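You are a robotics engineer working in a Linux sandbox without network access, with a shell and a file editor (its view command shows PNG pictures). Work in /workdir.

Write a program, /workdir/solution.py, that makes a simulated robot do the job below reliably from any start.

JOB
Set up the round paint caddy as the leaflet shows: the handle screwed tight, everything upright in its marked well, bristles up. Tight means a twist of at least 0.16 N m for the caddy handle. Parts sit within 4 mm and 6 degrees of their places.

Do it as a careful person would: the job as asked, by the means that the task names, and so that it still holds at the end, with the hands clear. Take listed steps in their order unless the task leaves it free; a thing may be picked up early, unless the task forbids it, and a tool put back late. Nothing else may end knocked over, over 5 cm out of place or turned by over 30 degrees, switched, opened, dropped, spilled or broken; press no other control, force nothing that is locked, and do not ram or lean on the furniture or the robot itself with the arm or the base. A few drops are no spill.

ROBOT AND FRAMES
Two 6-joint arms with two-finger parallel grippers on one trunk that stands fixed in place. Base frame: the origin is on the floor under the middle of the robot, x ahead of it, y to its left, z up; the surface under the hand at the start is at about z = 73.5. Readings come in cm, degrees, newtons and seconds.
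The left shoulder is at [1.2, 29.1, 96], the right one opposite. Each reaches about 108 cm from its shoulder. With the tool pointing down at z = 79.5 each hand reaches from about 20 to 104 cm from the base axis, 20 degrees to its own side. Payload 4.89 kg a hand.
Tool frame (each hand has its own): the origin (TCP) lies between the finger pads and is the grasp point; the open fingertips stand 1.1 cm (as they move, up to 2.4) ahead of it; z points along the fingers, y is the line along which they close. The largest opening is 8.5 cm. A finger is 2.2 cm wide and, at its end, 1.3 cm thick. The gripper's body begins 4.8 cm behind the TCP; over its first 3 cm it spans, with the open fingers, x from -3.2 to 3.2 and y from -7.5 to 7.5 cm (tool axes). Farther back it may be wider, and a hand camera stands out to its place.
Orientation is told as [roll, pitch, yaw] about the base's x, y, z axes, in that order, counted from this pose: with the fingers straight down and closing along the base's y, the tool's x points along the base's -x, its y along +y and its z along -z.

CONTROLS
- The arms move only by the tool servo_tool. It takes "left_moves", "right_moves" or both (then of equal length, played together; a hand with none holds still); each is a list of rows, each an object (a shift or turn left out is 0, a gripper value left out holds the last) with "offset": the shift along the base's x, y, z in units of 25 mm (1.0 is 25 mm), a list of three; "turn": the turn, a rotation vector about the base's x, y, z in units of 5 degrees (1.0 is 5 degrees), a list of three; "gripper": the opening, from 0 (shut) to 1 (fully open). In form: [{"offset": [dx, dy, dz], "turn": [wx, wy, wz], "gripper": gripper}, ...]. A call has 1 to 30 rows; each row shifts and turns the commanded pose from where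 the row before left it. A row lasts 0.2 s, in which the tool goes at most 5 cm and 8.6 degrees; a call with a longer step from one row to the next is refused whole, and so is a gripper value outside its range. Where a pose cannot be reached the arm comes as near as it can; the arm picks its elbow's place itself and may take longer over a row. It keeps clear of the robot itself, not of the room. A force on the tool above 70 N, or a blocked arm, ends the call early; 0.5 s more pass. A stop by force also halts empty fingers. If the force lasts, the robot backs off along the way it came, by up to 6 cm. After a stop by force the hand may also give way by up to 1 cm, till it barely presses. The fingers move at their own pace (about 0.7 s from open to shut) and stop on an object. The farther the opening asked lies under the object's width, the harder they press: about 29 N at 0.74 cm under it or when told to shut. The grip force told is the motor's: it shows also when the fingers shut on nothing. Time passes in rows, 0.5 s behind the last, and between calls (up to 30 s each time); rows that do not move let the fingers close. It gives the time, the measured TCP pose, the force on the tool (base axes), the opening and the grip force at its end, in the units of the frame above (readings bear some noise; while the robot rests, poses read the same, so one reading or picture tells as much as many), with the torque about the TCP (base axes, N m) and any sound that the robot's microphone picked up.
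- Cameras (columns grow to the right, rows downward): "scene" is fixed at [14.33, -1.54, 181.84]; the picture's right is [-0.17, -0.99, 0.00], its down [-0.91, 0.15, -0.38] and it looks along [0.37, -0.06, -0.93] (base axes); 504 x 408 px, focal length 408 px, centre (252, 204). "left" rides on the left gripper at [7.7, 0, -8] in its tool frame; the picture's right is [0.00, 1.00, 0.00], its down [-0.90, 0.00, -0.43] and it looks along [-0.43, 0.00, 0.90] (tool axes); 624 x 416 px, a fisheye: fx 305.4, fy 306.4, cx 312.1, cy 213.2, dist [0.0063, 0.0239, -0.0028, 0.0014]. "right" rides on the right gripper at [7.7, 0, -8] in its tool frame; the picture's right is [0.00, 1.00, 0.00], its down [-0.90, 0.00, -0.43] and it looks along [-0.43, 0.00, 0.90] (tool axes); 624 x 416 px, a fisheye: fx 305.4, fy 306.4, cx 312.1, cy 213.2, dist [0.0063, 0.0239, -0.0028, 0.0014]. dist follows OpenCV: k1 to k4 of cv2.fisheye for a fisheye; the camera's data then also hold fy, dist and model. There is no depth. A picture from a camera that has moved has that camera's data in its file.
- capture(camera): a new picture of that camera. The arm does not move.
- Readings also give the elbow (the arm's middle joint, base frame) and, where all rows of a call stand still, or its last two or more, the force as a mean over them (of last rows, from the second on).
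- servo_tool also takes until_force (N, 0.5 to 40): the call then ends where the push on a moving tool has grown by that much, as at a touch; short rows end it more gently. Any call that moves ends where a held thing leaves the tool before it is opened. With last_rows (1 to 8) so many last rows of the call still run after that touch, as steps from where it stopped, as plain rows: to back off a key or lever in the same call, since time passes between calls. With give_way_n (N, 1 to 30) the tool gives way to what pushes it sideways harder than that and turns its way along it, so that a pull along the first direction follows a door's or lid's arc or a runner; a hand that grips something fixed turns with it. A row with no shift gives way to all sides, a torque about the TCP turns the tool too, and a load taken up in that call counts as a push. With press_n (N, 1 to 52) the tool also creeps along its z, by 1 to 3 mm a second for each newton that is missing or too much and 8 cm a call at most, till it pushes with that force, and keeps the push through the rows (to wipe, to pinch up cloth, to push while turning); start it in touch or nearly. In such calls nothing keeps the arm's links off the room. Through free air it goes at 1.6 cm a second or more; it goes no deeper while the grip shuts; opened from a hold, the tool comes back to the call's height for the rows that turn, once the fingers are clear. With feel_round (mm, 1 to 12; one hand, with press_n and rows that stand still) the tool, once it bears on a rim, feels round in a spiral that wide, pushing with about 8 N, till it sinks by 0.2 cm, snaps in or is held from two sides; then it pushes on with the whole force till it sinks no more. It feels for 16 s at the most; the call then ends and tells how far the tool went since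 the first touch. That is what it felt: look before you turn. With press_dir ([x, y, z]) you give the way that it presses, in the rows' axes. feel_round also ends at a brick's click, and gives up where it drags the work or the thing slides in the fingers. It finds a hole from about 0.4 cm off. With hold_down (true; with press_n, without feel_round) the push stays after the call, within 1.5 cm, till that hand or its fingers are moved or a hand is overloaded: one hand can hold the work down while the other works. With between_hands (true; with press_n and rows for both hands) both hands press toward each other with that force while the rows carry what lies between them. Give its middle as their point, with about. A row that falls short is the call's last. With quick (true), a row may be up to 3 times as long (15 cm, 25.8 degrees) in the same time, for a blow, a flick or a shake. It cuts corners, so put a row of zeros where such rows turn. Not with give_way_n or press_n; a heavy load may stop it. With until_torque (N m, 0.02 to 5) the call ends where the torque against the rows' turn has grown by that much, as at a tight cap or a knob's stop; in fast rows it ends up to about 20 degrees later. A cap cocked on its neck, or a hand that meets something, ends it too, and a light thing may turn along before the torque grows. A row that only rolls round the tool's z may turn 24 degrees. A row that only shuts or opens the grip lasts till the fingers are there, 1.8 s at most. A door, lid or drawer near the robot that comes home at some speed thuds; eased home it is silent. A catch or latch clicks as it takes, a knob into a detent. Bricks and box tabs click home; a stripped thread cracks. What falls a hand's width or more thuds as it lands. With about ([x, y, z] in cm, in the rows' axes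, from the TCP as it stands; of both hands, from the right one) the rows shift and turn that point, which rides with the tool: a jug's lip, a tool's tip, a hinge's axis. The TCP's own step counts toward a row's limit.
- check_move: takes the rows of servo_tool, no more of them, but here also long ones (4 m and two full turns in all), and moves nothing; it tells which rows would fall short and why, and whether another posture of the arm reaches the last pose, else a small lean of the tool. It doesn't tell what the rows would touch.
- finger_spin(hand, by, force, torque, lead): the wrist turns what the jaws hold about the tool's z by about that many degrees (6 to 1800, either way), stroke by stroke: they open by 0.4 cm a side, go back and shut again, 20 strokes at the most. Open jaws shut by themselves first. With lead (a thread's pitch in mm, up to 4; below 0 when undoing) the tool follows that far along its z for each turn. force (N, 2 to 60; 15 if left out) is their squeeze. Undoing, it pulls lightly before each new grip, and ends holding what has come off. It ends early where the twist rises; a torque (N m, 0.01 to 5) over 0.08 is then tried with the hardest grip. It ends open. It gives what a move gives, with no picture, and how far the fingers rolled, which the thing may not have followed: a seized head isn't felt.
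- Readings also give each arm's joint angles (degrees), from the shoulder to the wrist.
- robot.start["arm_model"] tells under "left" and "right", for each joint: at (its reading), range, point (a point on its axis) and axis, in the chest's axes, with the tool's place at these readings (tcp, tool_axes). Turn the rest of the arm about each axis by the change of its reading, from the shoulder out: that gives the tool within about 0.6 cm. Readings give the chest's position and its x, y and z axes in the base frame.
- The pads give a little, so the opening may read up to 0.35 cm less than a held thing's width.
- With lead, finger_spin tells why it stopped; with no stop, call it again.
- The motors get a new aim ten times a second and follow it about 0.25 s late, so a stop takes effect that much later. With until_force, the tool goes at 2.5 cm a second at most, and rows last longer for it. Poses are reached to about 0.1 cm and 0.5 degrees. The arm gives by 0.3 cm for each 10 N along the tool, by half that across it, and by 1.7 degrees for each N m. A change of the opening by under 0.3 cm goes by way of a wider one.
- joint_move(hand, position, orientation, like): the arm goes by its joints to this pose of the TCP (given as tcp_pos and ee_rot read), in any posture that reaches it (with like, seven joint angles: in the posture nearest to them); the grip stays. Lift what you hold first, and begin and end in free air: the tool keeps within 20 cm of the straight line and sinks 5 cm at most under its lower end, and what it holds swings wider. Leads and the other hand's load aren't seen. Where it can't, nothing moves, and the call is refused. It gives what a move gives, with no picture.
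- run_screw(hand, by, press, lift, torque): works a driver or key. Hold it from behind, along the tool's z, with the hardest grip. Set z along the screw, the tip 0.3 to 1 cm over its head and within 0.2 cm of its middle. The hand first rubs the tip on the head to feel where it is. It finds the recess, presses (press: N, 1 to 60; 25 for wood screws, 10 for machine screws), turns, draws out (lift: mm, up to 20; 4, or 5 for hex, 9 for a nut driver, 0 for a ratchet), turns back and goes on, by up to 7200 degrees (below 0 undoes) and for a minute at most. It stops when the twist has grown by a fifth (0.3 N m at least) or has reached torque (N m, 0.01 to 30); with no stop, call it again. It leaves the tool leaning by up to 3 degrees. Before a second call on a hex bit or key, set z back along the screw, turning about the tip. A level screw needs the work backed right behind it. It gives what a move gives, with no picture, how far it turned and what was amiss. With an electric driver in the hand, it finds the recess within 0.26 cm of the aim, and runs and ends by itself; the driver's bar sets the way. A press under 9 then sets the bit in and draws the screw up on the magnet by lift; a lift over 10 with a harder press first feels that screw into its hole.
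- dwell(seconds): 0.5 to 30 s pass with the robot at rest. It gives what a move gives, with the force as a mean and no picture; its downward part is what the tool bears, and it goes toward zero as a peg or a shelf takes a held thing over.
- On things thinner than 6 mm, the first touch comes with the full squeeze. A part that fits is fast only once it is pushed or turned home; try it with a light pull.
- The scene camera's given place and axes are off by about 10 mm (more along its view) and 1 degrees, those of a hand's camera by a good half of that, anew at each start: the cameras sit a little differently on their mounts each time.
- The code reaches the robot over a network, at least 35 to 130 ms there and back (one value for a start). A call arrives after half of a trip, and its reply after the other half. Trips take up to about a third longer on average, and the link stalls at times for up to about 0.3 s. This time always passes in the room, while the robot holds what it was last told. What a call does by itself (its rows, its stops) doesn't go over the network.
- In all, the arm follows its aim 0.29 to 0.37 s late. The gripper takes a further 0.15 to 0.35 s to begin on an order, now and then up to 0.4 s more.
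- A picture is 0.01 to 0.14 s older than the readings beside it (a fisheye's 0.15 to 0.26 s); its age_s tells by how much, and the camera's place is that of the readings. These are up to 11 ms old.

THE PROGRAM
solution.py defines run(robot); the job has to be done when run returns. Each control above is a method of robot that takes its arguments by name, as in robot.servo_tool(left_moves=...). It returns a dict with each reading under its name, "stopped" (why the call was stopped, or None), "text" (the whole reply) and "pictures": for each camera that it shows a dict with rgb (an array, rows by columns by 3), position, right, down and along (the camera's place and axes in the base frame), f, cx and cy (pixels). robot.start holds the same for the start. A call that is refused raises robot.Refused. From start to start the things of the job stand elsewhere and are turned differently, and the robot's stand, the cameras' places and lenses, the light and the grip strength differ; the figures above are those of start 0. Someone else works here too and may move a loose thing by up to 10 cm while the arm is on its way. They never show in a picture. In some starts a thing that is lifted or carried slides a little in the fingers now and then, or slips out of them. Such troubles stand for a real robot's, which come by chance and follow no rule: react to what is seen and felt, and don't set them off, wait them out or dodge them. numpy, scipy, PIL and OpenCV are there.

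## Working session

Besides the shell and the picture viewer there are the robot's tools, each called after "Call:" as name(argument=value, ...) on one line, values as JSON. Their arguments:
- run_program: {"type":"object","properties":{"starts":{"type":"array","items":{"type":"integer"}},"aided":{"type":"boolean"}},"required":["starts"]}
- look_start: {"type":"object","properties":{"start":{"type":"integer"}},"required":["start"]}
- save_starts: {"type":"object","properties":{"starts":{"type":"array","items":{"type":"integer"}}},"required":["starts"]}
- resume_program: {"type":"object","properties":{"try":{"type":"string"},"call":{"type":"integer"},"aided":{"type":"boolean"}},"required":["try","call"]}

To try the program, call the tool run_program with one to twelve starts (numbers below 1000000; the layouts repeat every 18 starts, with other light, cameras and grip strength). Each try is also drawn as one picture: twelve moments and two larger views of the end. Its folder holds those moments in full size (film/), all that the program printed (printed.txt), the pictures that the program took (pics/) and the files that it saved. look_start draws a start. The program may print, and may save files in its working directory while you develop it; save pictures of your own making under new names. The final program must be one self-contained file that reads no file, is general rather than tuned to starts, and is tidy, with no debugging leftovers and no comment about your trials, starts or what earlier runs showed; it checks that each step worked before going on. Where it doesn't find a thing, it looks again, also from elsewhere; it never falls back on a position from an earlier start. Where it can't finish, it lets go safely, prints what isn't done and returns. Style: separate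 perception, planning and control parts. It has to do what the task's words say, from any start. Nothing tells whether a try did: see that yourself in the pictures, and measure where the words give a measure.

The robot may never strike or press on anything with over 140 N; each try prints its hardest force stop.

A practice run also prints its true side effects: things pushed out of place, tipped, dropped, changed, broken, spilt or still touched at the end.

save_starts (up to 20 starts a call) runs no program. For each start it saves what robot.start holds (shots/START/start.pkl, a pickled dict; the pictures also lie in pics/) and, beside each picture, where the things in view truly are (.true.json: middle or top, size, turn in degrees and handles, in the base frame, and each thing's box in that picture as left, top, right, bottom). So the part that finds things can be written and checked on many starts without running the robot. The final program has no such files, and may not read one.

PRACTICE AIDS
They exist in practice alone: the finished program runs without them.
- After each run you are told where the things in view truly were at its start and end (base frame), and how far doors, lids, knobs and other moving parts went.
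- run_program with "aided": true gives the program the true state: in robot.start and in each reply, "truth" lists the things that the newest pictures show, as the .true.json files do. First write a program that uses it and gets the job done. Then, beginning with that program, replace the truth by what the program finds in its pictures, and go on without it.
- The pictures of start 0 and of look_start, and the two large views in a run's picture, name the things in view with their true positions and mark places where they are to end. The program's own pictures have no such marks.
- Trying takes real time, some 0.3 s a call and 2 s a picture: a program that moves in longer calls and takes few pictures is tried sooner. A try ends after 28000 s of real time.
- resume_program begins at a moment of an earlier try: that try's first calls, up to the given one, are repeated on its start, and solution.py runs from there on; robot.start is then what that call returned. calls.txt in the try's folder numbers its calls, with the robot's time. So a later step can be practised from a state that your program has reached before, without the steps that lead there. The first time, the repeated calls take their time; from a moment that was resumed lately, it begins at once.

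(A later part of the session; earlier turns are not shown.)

```bash
cd /workdir && cat src/p1d_scene.py
```

```text
# ======================================================================================
# Perception: what is where
# ======================================================================================

BELIEVABLE = 0.33                   # the least that pictures have to bear out of a part


class Scene:
    """What is known of the table and the things on it."""

    def __init__(self, corner, caddy):
        self.corner, self.caddy = corner, caddy
        self.loose = {}             # part: the pose in which it was last seen
        self.seated = set()
        self.missing = set(PARTS)   # not seen yet, or not found again where they were
        self.rails = []             # of the brush rest
        self.failed_picks = []      # tool poses at which the fingers did not get hold

    def pose_of(self, part):
        return self.caddy @ seat_of(part) if part in self.seated else self.loose[part]

    def note(self, part, pose):
        self.loose[part] = pose
        self.missing.discard(part)
        self.seated.discard(part)

    def note_seated(self, part):
        self.forget(part)
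        self.seated.add(part)

    def doubt(self, part):
        """The part has to be sought; until it is found, its last place still counts as filled."""
        self.note(part, self.pose_of(part))
        self.missing.add(part)

    def forget(self, part):
        self.loose.pop(part, None)
        self.missing.discard(part)
        self.seated.discard(part)

    def without(self, parts):
        """The scene as it would be with these parts taken away."""
        scene = Scene(self.corner, self.caddy)
        scene.loose, scene.seated, scene.missing = dict(self.loose), set(self.seated), set(self.missing)
        scene.rails, scene.failed_picks = self.rails, self.failed_picks
        for part in parts:
            scene.forget(part)
        return scene

    def supposing(self, part, pose):
        """The scene as it would be with a part in another pose."""
        scene = self.without([part])
        scene.note(part, pose)
        return scene

    def middle(self, part):
        return self.pose_of(part) @ (Z * part.height / 2)

    def note_rest(self):
        """The rest's two rails run across under the brushes as they first lie."""
        for part in set(BRUSHES) & set(self.loose):
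            pose = Pose(self.loose[part].place, axes_from(Z, self.loose[part].z)).at_height(TABLE_Z)
            self.rails += [box((-4.5, y - 0.5, 0.0), (4.5, y + 0.5, REST_HEIGHT)).moved(pose) for y in RAILS]

    def supports(self):
        """What parts may rest on: the caddy, the table and the brush rest."""
        caddy = rod(self.caddy.place, self.caddy.place - Z * CADDY_HEIGHT, CADDY_RADIUS)
        return [caddy, furniture(self.corner)[0]] + self.rails

    def headroom(self):
        """The space over the table in which a part may stand unnoticed."""
        return box((0.0, 0.0, 0.0), (45.0, -125.0, TALLEST_VESSEL)).moved(self.corner)

    def parts(self, but=()):
        known = [part for part in PARTS if part not in but and (part in self.seated or part in self.loose)]
        return [solid.moved(self.pose_of(part)) for part in known for solid in part.solids()]

    def things(self, but=()):
        stud = rod(self.caddy.place, self.caddy.place + Z * STUD_HEIGHT, 0.5)
        return furniture(self.corner)[1:] + self.parts(but) + [stud] * (HANDLE not in but)

    def blockers(self, but=()):
        """What may hide a part from a camera."""
        return self.supports()[:1] + furniture(self.corner)[2:5] + self.parts({*but, *self.missing})

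    def empty_wells(self):
        return [part for part in PARTS[1:] if part not in self.seated]


def stances(scene, part, near):
    """The ways in which a part may rest, the most usual first: spots for its clearest mark, directions, and
    whether it is a flat brush on its edge. It is sought leaning only around the place `near`."""
    mark, depth = MARKS[part.kind][0], float(part.half_depth(part.height / 2) if part.is_brush else part.radius)
    flat_ground = scene.corner @ level_grid((0.0, -112.0), (44.0, 0.0), 0.45, 0.0).reshape(-1, 3)
    on_caddy = length((flat_ground - scene.caddy.place)[:, :2]) < CADDY_RADIUS
    ground = flat_ground + Z * CADDY_HEIGHT * on_caddy[:, None]
    level = heading(np.arange(0, 360, 5.0 if part.is_brush else 10.0))
    if part.is_brush:
        yield flat_ground[~on_caddy] + Z * (REST_HEIGHT + depth), level, False
    else:
        wells = np.array([scene.caddy @ seat_of(other).place for other in PARTS if other not in scene.seated])
        yield np.vstack([ground, wells]) + Z * mark, Z[None], False
    yield ground + Z * depth, level, False
    if part.flat:
        yield ground + Z * part.radius, level, True
    if near is not None:
        around = flat_ground[length((flat_ground - near)[:, :2]) < 22.0][::2]
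        slopes = np.radians([-50.0, -36.0, -24.0, -12.0, 12.0, 24.0, 36.0, 50.0, 64.0, 77.0])
        directions = [heading(np.arange(0, 360, 9.0 / np.cos(a))) * np.cos(a) + Z * np.sin(a) for a in slopes]
        yield np.vstack([around + Z * z for z in np.arange(1.0, 13.0, 1.0)]), np.vstack(directions), False


def sightings(scene, views, kin, near):
    """Poses at which the views show parts of one kind in places that nothing else fills, with their qualities."""
    part, found, blockers = kin[0], [], scene.blockers()
    standing = scene.parts(scene.missing)
    filled = furniture(scene.corner, clutter=part.is_brush) + standing
    for rank, (spots, directions, on_edge) in enumerate(stances(scene, part, near)):
        for solid in filled:
            spots = spots[solid.distance(spots) > 0.2]
        for guess in guess_poses(views, part, spots, directions, len(kin) + 3, on_edge):
            pose, share = examine(views, part, guess, blockers)
            if rank and part.kind == "beaker":
                pose = mouth_first(views, part, pose, blockers)
            quality = share * likeness(views, part, pose.place[None], pose.z[None], blockers, on_edge)[0]
            if (quality > BELIEVABLE and support(views, part, pose, share, blockers) > 0.25
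                    and gap(axis_points(part, pose), filled) > 0.1
                    and gap(pose @ surface_of(part), scene.supports() + standing * part.is_brush) < 1.4):
                found.append((quality * (0.85 if rank else 1.0), part, pose))
        if sum(quality > BELIEVABLE + 0.1 for quality, _, _ in apart(found)) >= len(kin):
            break
    return found


def apart(found):
    """The best of sightings that overlap."""
    kept, filled = [], []
    for quality, part, pose in sorted(found, key=lambda sighting: -sighting[0]):
        if gap(axis_points(part, pose), filled) > 0.1:
            kept.append((quality, part, pose))
            filled += [solid.moved(pose) for solid in part.solids()]
    return kept


def find_missing(scene, views, kind=None, near=None):
    """Seeks the missing parts, or those of one kind, in the views, and notes those that it finds."""
    kinds = {}
    for part in PARTS:
        if part in scene.missing and kind in (None, part.kind):
            kinds.setdefault(part.kind, []).append(part)
    found = apart([sighting for kin in kinds.values() for sighting in sightings(scene, views, kin, near)])
    for kind, kin in kinds.items():
        poses = [pose for _, part, pose in found if part.kind == kind][:len(kin)]
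        misfit = np.array([[wrong_paint(views, part, pose, scene.blockers()) for part in kin] for pose in poses])
        for row, column in zip(*linear_sum_assignment(misfit.reshape(len(poses), len(kin)))):
            if misfit[row, column] < (0.9 if len(poses) == len(kin) else 0.4):
                scene.note(kin[column], poses[row])


def in_plain_sight(scene, view, part):
    points = axis_points(part, scene.pose_of(part))
    seen = view.shows(view.project(points)) & ~hidden(view, points, scene.blockers([part]))
    return seen.mean() > 0.6 and seen[-3] and length(points[5] - view.camera().place) < 48.0


def refit(views, part, last, blockers, thorough):
    """Fits a part near its last pose. Gives the pose and how well the pictures bear it out. A brush looks much
    the same when it is pushed along itself; a thorough fit, for a picture from near, also tries that."""
    best = (last, 0.0)
    for shift in sorted(np.arange(-9.0, 9.1, 1.5), key=abs) if thorough and part.is_brush else [0.0]:
        if best[1] < 0.85:
            pose, share = examine(views, part, last.shifted(shift * last.z), blockers)
            quality = support(views, part, pose, share, blockers)
            best = (pose, quality) if quality > best[1] + 0.08 else best
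    return best


def recheck(scene, views, wanted=None):
    """Refits the loose parts that the views show, and in any case the wanted one; those that are gone become
    missing."""
    for part in PARTS:
        if part in scene.loose:
            showing = [view for view in views if part is wanted or in_plain_sight(scene, view, part)]
            if showing:
                pose, quality = refit(showing, part, scene.loose[part], scene.blockers([part]), part is wanted)
                if quality > BELIEVABLE:
                    scene.note(part, pose)
                else:
                    scene.missing.add(part)


def track_caddy(scene, view, in_the_way):
    """Refits the caddy in a picture from near. Gives whether it is still about where it was."""
    pose, share = fit_caddy([view], scene.caddy, scene.empty_wells(), blockers=scene.parts() + in_the_way)
    if share > 0.6:
        scene.caddy = pose
    return share > 0.6


def caddy_by_load(scene, views):
    """The caddy's rough pose, told by the handle and the vessels that it bears."""
    def agreement(parts, poses):
        feet = {part: np.array([pose @ seat_of(part).place for pose in poses]) for part in parts}
        return sum(likeness(views, part, feet[part], np.tile(Z, (len(poses), 1))) for part in parts)

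    place = scene.caddy.place
    poses = [Pose(spot) for spot in level_grid(place[:2] - 13.0, place[:2] + 13.0, 0.4, CADDY_TOP).reshape(-1, 3)]
    middle = poses[np.argmax(agreement([HANDLE], poses))]
    poses = [middle.spun(yaw) for yaw in range(0, 360, 2)]
    return poses[np.argmax(agreement(scene.seated - set(BRUSHES), poses))]


def relocate_caddy(scene, views):
    """Seeks the caddy around its last place. Gives whether it was found."""
    before, empty = scene.caddy, [part for part in VESSELS if part not in scene.seated]
    by_wells = len(empty) > len(VESSELS) / 2
    around = before.place[:2] - 13.0, before.place[:2] + 13.0
    for guess in (before, spot_caddy(views, *around, empty)[0] if by_wells else caddy_by_load(scene, views)):
        scene.caddy = guess
        pose, share = fit_caddy(views, guess, scene.empty_wells(), reaches=(10, 8, 5, 3, 2), blockers=scene.parts())
        if share > 0.7:
            scene.caddy = pose
            return True
    scene.caddy = before
    return False


def seat_fit(scene, views, part):
    """The pose in which the pictures show a part at its seat, or None if they do not show it there.
    It takes more than one picture to tell its height and its lean."""
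    seat, blockers = scene.caddy @ seat_of(part), scene.blockers([part])
    views, freedoms = best_views(views, part, seat, 3), shifts(0.2 * X, 0.2 * Y)
    if len(views) > 1:
        freedoms += shifts(0.7 * Z) + turns(4.0 * X, 4.0 * Y) * part.is_brush
    pose, share = fit_part(views, part, seat, freedoms, seat.place + Z * WELL_DEPTH / 2, blockers)
    return pose if support(views, part, pose, share, blockers) > BELIEVABLE else None


def in_seat(scene, part, pose):
    seat = scene.caddy @ seat_of(part)
    return bool(pose) and length(pose.place - seat.place) < 0.6 and angle_between(pose.z, Z) < 6.0


def sits_well(scene, views, part):
    return in_seat(scene, part, seat_fit(scene, views, part))


def fit_held(views, part, tool, held, slack, blockers):
    """Refits a part that is between the pads, where it can slide and swing about the line along which they close.
    `held` is its pose in the tool's frame; `slack` tells how far it may be off across and along the fingers, and
    how far it may have swung. Gives its new pose in that frame and the share of its outline that fits."""
    freedoms = shifts(tool.x * slack[0], tool.z * slack[1]) + turns(tool.y * slack[2])
    pose, share = fit_part(views, part, tool @ held, freedoms, tool.place, blockers)
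    return tool.inverse() @ pose, share


def locate_held(views, part, tool, held, blockers):
    """Like fit_held, for a part that may have slid or swung far."""
    best = fit_held(views, part, tool, held, (0.5, 0.5, 4.0), blockers)
    for swing, sunk in product((0.0, -12.0, 12.0, -24.0, 24.0, -36.0, 36.0), (0.0, 2.5)):
        if best[1] < 0.6 or not swing:
            guess = Pose(-sunk * tool.axes[2] * (1.0, 0.0, 1.0), turn(Y * swing)) @ held
            rough, _ = fit_held(views, part, tool, guess, (0.9, 1.6, 7.0), blockers)
            found = fit_held(views, part, tool, rough, (0.25, 0.25, 2.0), blockers)
            best = found if found[1] > best[1] + 0.03 else best
    return best


def sinkage(view, part, pose, blockers):
    """How far a held part has sunk from this pose, as the holding hand's own picture shows it.
    None if sinking alone does not explain the picture."""
    freedoms, best = shifts(0.5 * Z, 0.1 * view.tool.x, 0.1 * view.tool.y), (0.55, None)
    for depth in np.arange(0.0, 4.1, 0.8):
        found, share = fit_part([view], part, pose.shifted(-depth * Z), freedoms, blockers=blockers)
        quality = support([view], part, found, share, blockers)
        best = (quality, (pose.place - found.place)[2]) if quality > best[0] else best
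    return best[1]


class Imprint:
    """How a held part looks in the holding hand's picture. That stays the same until it slides in the fingers,
    which moves it up or down in the picture."""

    def __init__(self, view, load, blockers):
        points, mask = view.tool @ load, np.zeros_like(view.clear)
        pixels, blocked = view.project(points).astype(int), hidden(view, points, blockers)
        for pixel in pixels:
            cv2.circle(mask, pixel, 4, 255, -1)
        mask = cv2.morphologyEx(mask, cv2.MORPH_CLOSE, np.ones((15, 15), np.uint8))
        for pixel in pixels[blocked]:
            cv2.circle(mask, pixel, 10, 0, -1)
        rise = length(cv2.Sobel(view.logarithm(1.0), cv2.CV_32F, 0, 1, scale=1 / 8))
        self.mask, self.edges = (mask & view.clear) > 0, rise / (rise + 0.05)

    def differs(self, other):
        mask, steps = self.mask & other.mask, np.arange(-24, 25)
        if mask.sum() < 1000:
            return False
        matches = [np.corrcoef(self.edges[mask], np.roll(other.edges, step, axis=0)[mask])[0, 1] for step in steps]
        return abs(steps[np.argmax(matches)]) > 1 or max(matches) < 0.35
```

```bash
cd /workdir && cat src/p1b_table.py src/p2a_arm.py src/p2b_plans.py
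```

```text
# ======================================================================================
# Perception: the table
# ======================================================================================

def find_corner(views, caddy):
    """The table's front left corner: where its grey top ends against the brown floor.
    Gives the corner and the weaker of the two edges' contrasts."""
    step = 0.25
    grid = level_grid(caddy.place[:2] - (42.0, 30.0), caddy.place[:2] + (8.0, 85.0), step, TABLE_Z)
    browns = []
    for view in views:
        pixels = view.project(grid)
        colours = np.log(view.read(view.rgb, pixels) + 4.0)
        brown, seen = colours[..., 0] - colours[..., 2], view.shows(pixels)
        browns.append(np.where(seen, brown, np.nan))

    def edge(window, axis, sign):
        slopes = np.concatenate([np.diff(brown[window], axis=axis) for brown in browns], axis=1 - axis)
        seen = np.isfinite(slopes).sum(axis=1 - axis)
        mean = np.nansum(np.clip(sign * slopes, -0.15, 0.15), axis=1 - axis) / np.maximum(seen, 30)
        contrast = ndimage.uniform_filter1d(mean, 5) * 5
        return int(np.argmax(contrast)), float(contrast.max())

    front, front_contrast = edge(np.s_[:120, :300], 0, -1.0)
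    left, left_contrast = edge(np.s_[front + 6:front + 70, 280:], 1, 1.0)
    return Pose(grid[front, 280 + left] + (step / 2, step / 2, 0.0)), min(front_contrast, left_contrast)


def table_points(corner, caddy, step):
    """Points of the table's top that the furniture and the caddy leave bare."""
    points = corner @ level_grid((1.5, -105.0), (37.0, -1.5), step, 0.0).reshape(-1, 3)
    local = points - corner.place
    bare = (local[:, 0] < 22.5) | (local[:, 1] < -48.0)
    return points[bare & (length((points - caddy.place)[:, :2]) > CADDY_RADIUS + 2.0)]


def table_colour(view, points, blockers):
    """The colour in which the view shows the table at these points, or None if it shows too little of it."""
    pixels = view.project(points)
    seen = view.shows(pixels) & (length(points - view.camera().place) < 65.0)
    seen[seen] = ~hidden(view, points[seen], blockers)
    return np.median(view.read(view.rgb, pixels[seen]), axis=0) if seen.sum() >= 25 else None


# ======================================================================================
# Planning: what the arms reach, and what they would touch
# ======================================================================================

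@dataclass
class Posture:
    """An arm with its elbow up: its joints' places, from the shoulder to the wrist."""
    chain: list
    stretch: float                  # from the shoulder to the forearm's end
    roll: float                     # the last joint
    bend: float                     # the last but one, 0 with the tool square to the elbow's axis

    @property
    def strain(self):
        """How awkward the posture is; infinite if the arm cannot take it."""
        at_trunk = any(joint[0] < 25.0 and joint[2] < 91.0 for joint in self.chain[3:])
        if at_trunk or not (26.0 < self.stretch < 81.0 and abs(self.roll) < 166.0 and abs(self.bend) < 68.0):
            return np.inf
        return (0.5 * max(0.0, self.stretch - 76.0) + 0.2 * max(0.0, 34.0 - self.stretch)
                + (self.roll / 130.0) ** 2 + (self.bend / 55.0) ** 2)


def posture(hand, tool):
    side = SIDE[hand]
    base = BASE_AXIS * (1.0, side, 1.0)
    wrist = tool.place - TOOL_LENGTH * tool.z
    span = max(length((wrist - base)[:2]), WRIST_OFFSET + 0.1)
    ahead = heading(bearing(wrist - base) + side * np.degrees(np.arcsin(WRIST_OFFSET / span)))
    across = cross(Z, ahead)
    link = unit(cross(tool.z, across))
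    inward = -side * WRIST_OFFSET * across
    forearm_end = wrist - WRIST_LINK * link - inward
    stretch = float(length(forearm_end - base))
    cosine = (stretch ** 2 + UPPER_ARM ** 2 - FOREARM ** 2) / (2 * stretch * UPPER_ARM)
    elbow = base + UPPER_ARM * turn(-across * np.degrees(np.arccos(np.clip(cosine, -1, 1)))) @ unit(forearm_end - base)
    roll = np.degrees(np.arctan2(cross(link, tool.x) @ tool.z, -link @ tool.x))
    return Posture([base + inward, elbow + inward, elbow, forearm_end, forearm_end + inward, wrist],
                   stretch, float(roll), float(np.degrees(np.arcsin(np.clip(tool.z @ across, -1, 1)))))


LINK_RADII = (6.5, 6.5, 5.0, 5.0, 5.0)


def arm_solids(hand, tool, opening):
    """A whole arm as an obstacle."""
    chain = posture(hand, tool).chain
    links = [rod(a - 5.0 * unit(b - a), b + 5.0 * unit(b - a), r) for a, b, r in zip(chain, chain[1:], LINK_RADII)]
    return links + [solid.moved(tool) for solid in hand_solids(opening)]


@lru_cache(maxsize=None)
def hand_points(opening):
    return np.vstack([solid.surface(0.7 if index < 8 else 1.5) for index, solid in enumerate(hand_solids(opening))])


def clearance(hand, tools, opening, obstacles, load=None, enough=4.0):
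    """The least room that the arm, the hand and its load (points in the tool's frame) have at these poses."""
    local = hand_points(round(opening, 1))
    if load is not None:
        local = np.vstack([local, load])
    least = enough
    for tool in tools:
        chain = np.array(posture(hand, tool).chain[2:])
        spine = (chain[:-1] + np.linspace(0.0, 1.0, 8)[:, None, None] * np.diff(chain, axis=0)).reshape(-1, 3)
        least = min(least, gap(tool @ local, obstacles, least), gap(spine, obstacles, least + 6.0) - 6.0)
        if least < 0.0:
            break
    return least


def sweep(hand, start, end, shares=None):
    """Poses on the straight way between two, with the wrist rolling the way that its joint allows."""
    swing = turn_vector(turn_onto(start.z, end.z))
    twist = turn_vector(start.axes.T @ turn(-swing) @ end.axes)[2]
    wanted = posture(hand, start).roll - posture(hand, end).roll
    twist = wanted + wrapped(twist - wanted)
    if shares is None:
        steps = max(length(end.place - start.place) / 2.5, np.hypot(length(swing), twist) / 12.0)
        shares = np.linspace(0.0, 1.0, int(steps) + 2)[1:]
    return [Pose(start.place + s * (end.place - start.place), turn(swing * s) @ start.axes @ turn(Z * twist * s))
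            for s in shares]


def strain(hand, *tools):
    return max(posture(hand, tool).strain for tool in tools)


def camera_pose(place, yaw, dip):
    """The tool pose that puts the hand's camera at a place, looking `dip` degrees under the horizon."""
    axes = tool_axes(yaw, 64.5 - dip)
    return Pose(np.array(place) - axes @ CAMERA_IN_TOOL.place, axes)


def parked(hand):
    return Pose((48.0, SIDE[hand] * 52.0, 107.0), FINGERS_DOWN)


@lru_cache(maxsize=None)
def parked_arm(hand):
    return arm_solids(hand, parked(hand), FULL_OPENING)


def within_reach(hand, tool):
    """The pose, with the wrist leaning toward the shoulder as far as it takes for the arm to reach it."""
    hinge = cross(unit((tool.place - BASE_AXIS * (1.0, SIDE[hand], 1.0)) * (1.0, 1.0, 0.0)), Z)
    leaning = (Pose(tool.place, turn(hinge * lean) @ tool.axes) for lean in (0.0, 10.0, 20.0, 30.0))
    return next((pose for pose in leaning if posture(hand, pose).stretch < 80.5), tool)


ROUTE_ROOM = 1.8


def route(hand, start, goal, opening, obstacles, avoid=(), load=None):
    """The corners of a low, clear way that leads up, across and down, or None if there is none.
    What is to be avoided counts only on the way across."""
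    def clear(corners, solids, room):
        tools = [tool for a, b in zip(corners, corners[1:]) for tool in sweep(hand, a, b)]
        return (strain(hand, *tools) < np.inf
                and all(clearance(hand, [tool], opening, solids, load, room + 0.01) > room for tool in tools[::-1]))

    def way_up(end, room, height):
        for back in (0.0 * X, -5.0 * X, -6.0 * end.z, -10.0 * X, -12.0 * end.z, -16.0 * X, 8.0 * Y, -8.0 * Y):
            aside = end.shifted(back)
            top = within_reach(hand, aside.at_height(max(height, aside.place[2])))
            for corners in ([end, top], [end, aside, top])[:1 + back.any()]:
                if clear([top, top], across, ROUTE_ROOM) and clear(corners, obstacles, room):
                    return corners
        return None

    across = [*obstacles, *avoid]
    rooms = [clearance(hand, [end], opening, obstacles, load, 1.1) * 0.9 - 0.02 for end in (start, goal)]
    ways = []
    for height in np.arange(min(start.place[2], goal.place[2]), 122.0, 2.5):
        if ways and height > min(ways)[0]:
            break
        up, down = (way_up(end, room, height) for end, room in zip((start, goal), rooms))
        if up and down and clear([up[-1], down[-1]], across, ROUTE_ROOM):
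            detour = sum(length((way[-1].place - way[0].place)[:2]) + len(way) - 2 for way in (up, down))
            ways.append((height + detour, height, up[1:] + down[::-1]))
    return min(ways)[2] if ways else None


def vantages(hand, target, sights, distance, obstacles):
    """Tool poses from which the hand's camera looks at a target, for those of the sights (yaw and dip)
    that the arm can take and that nothing blocks."""
    for yaw, dip in sights:
        back = Z * np.sin(np.radians(dip)) - heading(yaw) * np.cos(np.radians(dip))
        tool = camera_pose(target + distance * back, yaw, dip)
        if strain(hand, tool) < 4.0 and clearance(hand, [tool], FULL_OPENING, obstacles) > 2.5:
            if gap(target + back * np.arange(7.0, distance)[:, None], obstacles) > 0.3:
                yield tool


# ======================================================================================
# Planning: grasps and transfers
# ======================================================================================

STANDOFF = 7.0                      # from where the fingers come in, and to where they go back
HOVER = 3.0                         # of a part over its well or the stud
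GRIP_HEIGHTS = {                    # where on a part the fingers may take it, the best first
    "handle": (10.4, 9.8), "beaker": (5.7, 4.3), "pot": (5.8, 4.5), "jar": (5.7, 4.7),
    "glitter": (7.3, 6.3), "metallic": (7.3, 6.3),
    "wide chip brush": (12.9,), "narrow chip brush": (12.9,), "round brush": (12.9,),
}
AWKWARD = 6.0                       # a hold that costs more is worth a detour
GIVING_HEIGHTS = (6.0, 4.7, 7.2)         # on a brush's handle, to pass it to the other hand


@dataclass
class Hold:
    """A hand at a part."""
    hand: str
    part: Part
    pose: Pose                      # the part's
    tool: Pose
    cost: float = 0.0

    @cached_property
    def held(self):
        """The part's pose in the tool's frame once the pads have centred and squared it."""
        loose = self.tool.inverse() @ self.pose
        height = -loose.place @ loose.z
        axis = unit(loose.z * (1.0, 0.0, 1.0))
        wide = loose.y
        if self.part.flat:
            wide = max((Y, -Y, cross(axis, Y), -cross(axis, Y)), key=lambda side: side @ loose.y)
        return Pose((loose @ (Z * height)) * (1.0, 0.0, 1.0) - height * axis, axes_from(axis, wide))

    @cached_property
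    def width(self):
        """The part's width between the pads."""
        pads = self.held.inverse() @ np.array([(x, 0.0, z) for x in (-0.8, 0.8) for z in (-1.4, 1.8)])
        heights = np.linspace(pads[:, 2].min(), pads[:, 2].max(), 12)
        on_flats = self.part.flat and abs(self.held.y[1]) < 0.7
        return 2.0 * float((self.part.half_depth if on_flats else self.part.half_width)(heights).max())

    @property
    def opening(self):
        """The opening with which the fingers come and go."""
        return self.width + (0.9 if self.part.is_brush else 1.6)

    @property
    def load(self):
        """Points of the part's surface in the tool's frame."""
        return self.held @ surface_of(self.part)

    def at(self, pose):
        """The same grasp with the part in another pose."""
        return Hold(self.hand, self.part, pose, pose @ self.held.inverse())


def grasp(hand, part, pose, height, lean, spin):
    """A hold whose fingers meet the part's axis at a height and lean away from it, drawn back as far as it
    takes to keep the fingertips off the table, or None if they would then miss the part."""
    hold = Hold(hand, part, pose, pose @ Pose(Z * height, tool_axes(spin, lean)))
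    tool, reach = hold.tool, fingertip_reach(hold.width)
    tips = np.array(list(product((-1.1, 1.1), np.array([-0.5, 0.5]) * hold.opening + (-1.3, 1.3), [reach])))
    back = max((TABLE_Z + 0.02 - (tool @ tips)[:, 2].min()) / max(-tool.z[2], 0.1), 0.0)
    if part.is_brush and lean > 50.0:
        back = max(back, reach - 0.75)
    if back > reach - 0.2:
        return None
    return Hold(hand, part, pose, tool.drawn_back(back), 1.2 / (reach - back) + lean / 40.0 * upright(pose))


def lifted(scene, hold):
    """The tool's pose with the part just free of what it rests on or in."""
    foot = hold.pose.place
    if length((foot - scene.caddy.place)[:2]) > CADDY_RADIUS or hold.pose.z[2] < 0.8:
        return hold.tool.drawn_back(0.8 / max(-hold.tool.z[2], 0.4))
    return hold.tool.shifted(Z * (CADDY_TOP + STUD_HEIGHT * (hold.part is HANDLE) + HOVER - foot[2]))


def best_hold(scene, holds, limit=np.inf):
    """The hold that suits the arm best and has most room for the fingers' way and the part's, or None."""
    def effort(hold):
        return hold.cost + strain(hold.hand, hold.tool, hold.tool.drawn_back(STANDOFF), lifted(scene, hold))

    best = None
    for cost, hold in sorted(((effort(hold), hold) for hold in holds if hold), key=lambda pair: pair[0]):
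        if cost >= limit:
            break
        hand, tool = hold.hand, hold.tool
        things = scene.things([hold.part]) + scene.supports()[:1] + parked_arm(OTHER[hand])
        way_in = [tool.drawn_back(back) for back in np.linspace(0.0, STANDOFF, 5)]
        room = clearance(hand, way_in, hold.opening, things, enough=1.4)
        if room > 0.25:
            room = clearance(hand, sweep(hand, tool, lifted(scene, hold)), hold.width, things, enough=room)
        cost += 1.3 / max(room, 0.01) - 1.3 / 1.4
        if room > 0.25 and cost < limit and all(clearance(hand, [tool], opening, scene.supports(), enough=1.0) > 0.0
                                                for opening in (hold.width, hold.opening)):
            best, limit = Hold(hand, hold.part, hold.pose, tool, cost), cost
    return best


def pick_options(scene, part, hand, heights, leans):
    """For each height and lean, the best hold on a part where it is."""
    pose, others = scene.loose[part], scene.parts([part])
    spins = [spin for spin in range(0, 360, 2 if part.is_brush else 15) if not part.flat or (spin + 14) % 90 <= 28]
    for (rank, height), lean in product(enumerate(heights), leans):
        holds = [grasp(hand, part, pose, height, lean, spin) for spin in spins
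                 if (pose.axes @ tool_axes(spin, lean))[2, 2] < -0.3]
        for hold in filter(None, holds):
            hold.cost += 1.5 * rank + 1.5 * (1.0 + hold.tool.z[2]) + 4.0 * abs(hold.tool.y[2])
            hold.cost += sum(1.5 * same_pose(hold.tool, failed, 2.0) for failed in scene.failed_picks)
            eye = hold.tool.drawn_back(STANDOFF) @ CAMERA_IN_TOOL.place
            hold.cost += 1.5 - gap(np.linspace(eye, pose @ (Z * part.height / 2), 16)[:-2], others, 1.5)
        hold = best_hold(scene, holds)
        if hold:
            yield hold


def placement(scene, hold, pose, limit=np.inf):
    """The best way to bring a part, held like this, into a pose."""
    return best_hold(scene, [hold.at(pose.spun(spin)) for spin in range(0, 360, 180 if hold.part.flat else 15)], limit)


def seating(scene, hold, limit=np.inf):
    if hold.part is HANDLE and angle_between(hold.held.z, -Z) > 3.0:
        return None                 # it is screwed in about the fingers' direction
    return placement(scene, hold, scene.caddy @ seat_of(hold.part), limit)


def can_carry(scene, start, end):
    hand, part = start.hand, start.part
    obstacles = scene.things([part]) + scene.supports()
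    return bool(route(hand, lifted(scene, start), lifted(scene, end), start.width, obstacles, load=start.load))


def plan_direct(scene, part, limit):
    """The hold with which one hand can take a part and seat it, or None."""
    plans = []
    for leans in ((0, 15, 30), (45, 60)):
        for hand in HANDS:
            for pick in pick_options(scene, part, hand, GRIP_HEIGHTS[part.kind], leans):
                place = seating(scene, pick, min([cost + 3.0 for cost, _, _ in plans] + [limit]) - pick.cost)
                if place:
                    plans.append((pick.cost + place.cost, pick, place))
        for _, pick, place in sorted(plans, key=lambda plan: plan[0]):
            if can_carry(scene, pick, place):
                return pick
    return None


def taking_holds(scene, part, hand):
    """The holds on a brush's head with which a hand can seat it, the best first."""
    seat, holds = scene.caddy @ seat_of(part), []
    for lean in (0, 10, 20, 30, 40, 50):
        hold = seating(scene, grasp(hand, part, seat, GRIP_HEIGHTS[part.kind][0], lean, 90))
        if hold:
            hold.cost += lean / 40.0
            holds.append(hold)
    return sorted(holds, key=lambda hold: hold.cost)


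def plan_meeting(scene, giving):
    """Where a brush, held like this, can be passed to the other hand, low over bare table.
    Gives the two holds there, or None."""
    part, giver, taker = giving.part, giving.hand, OTHER[giving.hand]
    obstacles = scene.things([part]) + scene.supports()
    gives = []
    for ahead, aside, height, swing, slope, spin in product(
            (10.0, 17.0), (20.0, 27.0), (88.0, 94.0), (-30, 0, 30, 60), (35, 55), range(0, 360, 30)):
        middle = np.array([scene.corner.place[0] + ahead, scene.caddy.place[1] + SIDE[giver] * aside, height])
        axis = heading(SIDE[taker] * (90 + swing)) * np.cos(np.radians(slope)) + Z * np.sin(np.radians(slope))
        give = giving.at(Pose(middle - axis * part.height / 2, axes_from(axis, X)).spun(spin))
        if give.tool.z[2] < -0.3:
            give.cost = strain(giver, give.tool) + (height + ahead / 2) / 10.0
            gives += [give] * bool(give.cost < np.inf)
    for taking in taking_holds(scene, part, taker)[:3]:
        crosswise = 0.0 if part.flat else bearing(giving.held.axes[1]) - bearing(taking.held.axes[1]) + 90.0
        pairs = [(give, taking.at(give.pose.spun(crosswise + half))) for give in gives for half in (0.0, 180.0)]
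        for give, take in sorted(pairs, key=lambda pair: pair[0].cost + strain(taker, pair[1].tool))[:40]:
            ways = [[hold.tool.drawn_back(back) for back in (0.0, 4.0, STANDOFF + 2.0)] for hold in (give, take)]
            if (strain(giver, *ways[0]) + strain(taker, *ways[1]) < np.inf
                    and clearance(giver, ways[0], give.opening, obstacles, give.load) > 2.5
                    and clearance(taker, ways[1], take.opening, obstacles) > 2.5
                    and clearance(taker, ways[1], take.opening, arm_solids(giver, give.tool, give.opening)) > 1.0):
                if can_carry(scene, take, taking):
                    return give, take
                break
    return None


def plan_passing(scene, part, limit):
    """The hold with which one hand can take a brush to pass it to the other, or None."""
    picks = []
    for hand in HANDS:
        for taking in taking_holds(scene, part, OTHER[hand])[:1]:
            if taking.cost < limit:
                options = pick_options(scene, part, hand, GIVING_HEIGHTS, [90])
                picks += [(pick.cost + taking.cost, pick) for pick in options]
    for _, pick in sorted(picks, key=lambda option: option[0])[:4]:
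        meeting = plan_meeting(scene, pick)
        if meeting and can_carry(scene, pick, meeting[0]):
            return pick
    return None


def plan_pick(scene, part, limit=AWKWARD):
    """The hold with which to begin, if the part can be seated without being set down on the way."""
    return (plan_passing if part.is_brush else plan_direct)(scene, part, limit)


def resting_poses(scene, part, clear_of=None):
    """Poses for a part on bare table, those with most room and nearest to the caddy's front first.
    They keep well away from the place `clear_of`."""
    others = scene.things([part]) + scene.supports()[:1] + scene.rails
    spots = scene.corner @ level_grid((6.0, -100.0), (32.0, -6.0), 2.0, 0.0).reshape(-1, 3)
    if clear_of is not None:
        spots = spots[length(spots - clear_of) > 18.0]
    room = np.min([solid.distance(spots + Z) for solid in others], axis=0)
    merit = 3.0 * np.minimum(room, 11.0) - length(spots - scene.caddy.place + 10.0 * X)
    chosen = []
    for spot in (spots[index] for index in np.argsort(-merit) if room[index] > part.radius + 2.5):
        if len(chosen) < 12 and all(length(spot - other) > 7.0 for other in chosen):
            chosen.append(spot)
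            poses = [Pose(spot)] if not part.is_brush else [
                Pose(spot + Z * BRUSH_HALF_THICK - axis * part.height / 2, axes_from(axis, cross(axis, Z)))
                for axis in (-Y, Y)]
            yield from (pose for pose in poses if gap(pose @ surface_of(part), others) > 2.5)


def setting_down(scene, hold, pose):
    """The best way to leave a held part in a resting pose; a brush may have to be let go with its head raised."""
    if not hold.part.is_brush:
        return placement(scene, hold, pose)
    holds = []
    for slope, spin in product((0.0, 15.0, 30.0), range(0, 360, 30 if hold.part.flat else 6)):
        if hold.part.flat and spin % 180 == 90:
            continue                # on its edge it might stay standing
        laid = hold.at(Pose(pose.place, turn(cross(pose.z, Z) * slope) @ pose.axes).spun(spin))
        lowest = (laid.tool @ np.vstack([hold.load, hand_points(round(hold.opening, 1))]))[:, 2].min()
        laid = hold.at(laid.pose.shifted(Z * (TABLE_Z + 0.1 - lowest)))
        laid.cost = 3.0 * ((laid.pose @ (Z * hold.part.height / 2))[2] - TABLE_Z) + 4.0 * abs(laid.tool.y[2])
        holds.append(laid)
    return best_hold(scene, holds)


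def relay_picks(scene, part):
    """All the ways to take a part that is to be set down again, the best first."""
    heights = GIVING_HEIGHTS[:2] + GRIP_HEIGHTS[part.kind] if part.is_brush else GRIP_HEIGHTS[part.kind]
    picks = [pick for hand in HANDS for pick in pick_options(scene, part, hand, heights, range(0, 91, 15))]
    return sorted(picks, key=lambda pick: pick.cost + angle_between(pick.held.z, -Z) / 30.0 * (not part.is_brush))


def plan_relay(scene, part, clear_of=None):
    """A hold with which a part can be taken, and a pose on the table from which it can be seated, or None."""
    picks = relay_picks(scene, part)[:12]
    for pose in resting_poses(scene, part, clear_of) if picks else ():
        for pick in picks:
            place = setting_down(scene, pick, pose)
            if place and can_carry(scene, pick, place):
                if clear_of is not None or plan_pick(scene.supposing(part, pose), part):
                    return pick, pose
                break
    return None


def plan_clearing(scene, part):
    """The move of a neighbour that stands in the way of a part, or None."""
    middle = scene.middle(part)
    distances = {other: length(scene.middle(other) - middle) for other in set(scene.loose) - scene.missing - {part}}
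    neighbours = sorted((other for other in distances if distances[other] < 22.0), key=distances.get)[:4]
    for group in (group for count in (1, 2, 3, 4) for group in combinations(neighbours, count)):
        cleared = scene.without(group)
        if plan_pick(cleared, part) or plan_relay(cleared, part):
            return next(filter(None, (plan_relay(scene, other, middle) for other in group)), None)
    return None


def plan_transfer(scene, part):
    """The next move toward seating a part: a hold on it or on a neighbour, and the pose to leave that in, or None
    for its seat. Gives None if there is no such move."""
    def straight(limit):
        pick = plan_pick(scene, part, limit)
        return pick and (pick, None)

    return straight(AWKWARD) or plan_relay(scene, part) or straight(100.0) or plan_clearing(scene, part)


def plan_showing(scene, hold):
    """Where to hold a part so that the other hand sees it from the side. Gives the two tool poses."""
    hand, watcher = hold.hand, OTHER[hold.hand]
    obstacles = scene.things([hold.part]) + scene.supports() + [scene.headroom()]
    across = -90.0 * SIDE[watcher]
    for aside, swing, half in product((20.0, 8.0, -4.0), (0.0, -25.0, 25.0), (0.0, 180.0)):
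        foot = (scene.corner.place[0] + 9.0, scene.caddy.place[1] + SIDE[hand] * aside, TABLE_Z + TALLEST_VESSEL + 3.0)
        shown = hold.at(Pose(foot).spun(across + swing + half - bearing(hold.held.axes[1])))
        if strain(hand, shown.tool) < 2.5 and clearance(hand, [shown.tool], hold.width, obstacles, hold.load) > 2.0:
            sights = product((across + swing, across + swing - 25.0, across + swing + 25.0), (25.0, 40.0))
            others = obstacles + arm_solids(hand, shown.tool, hold.width)
            for tool in vantages(watcher, shown.pose @ (Z * 3.0), sights, 24.0, others):
                return shown.tool, tool
    raise Trouble(f"the {hold.part.name} cannot be shown to the other hand")
```

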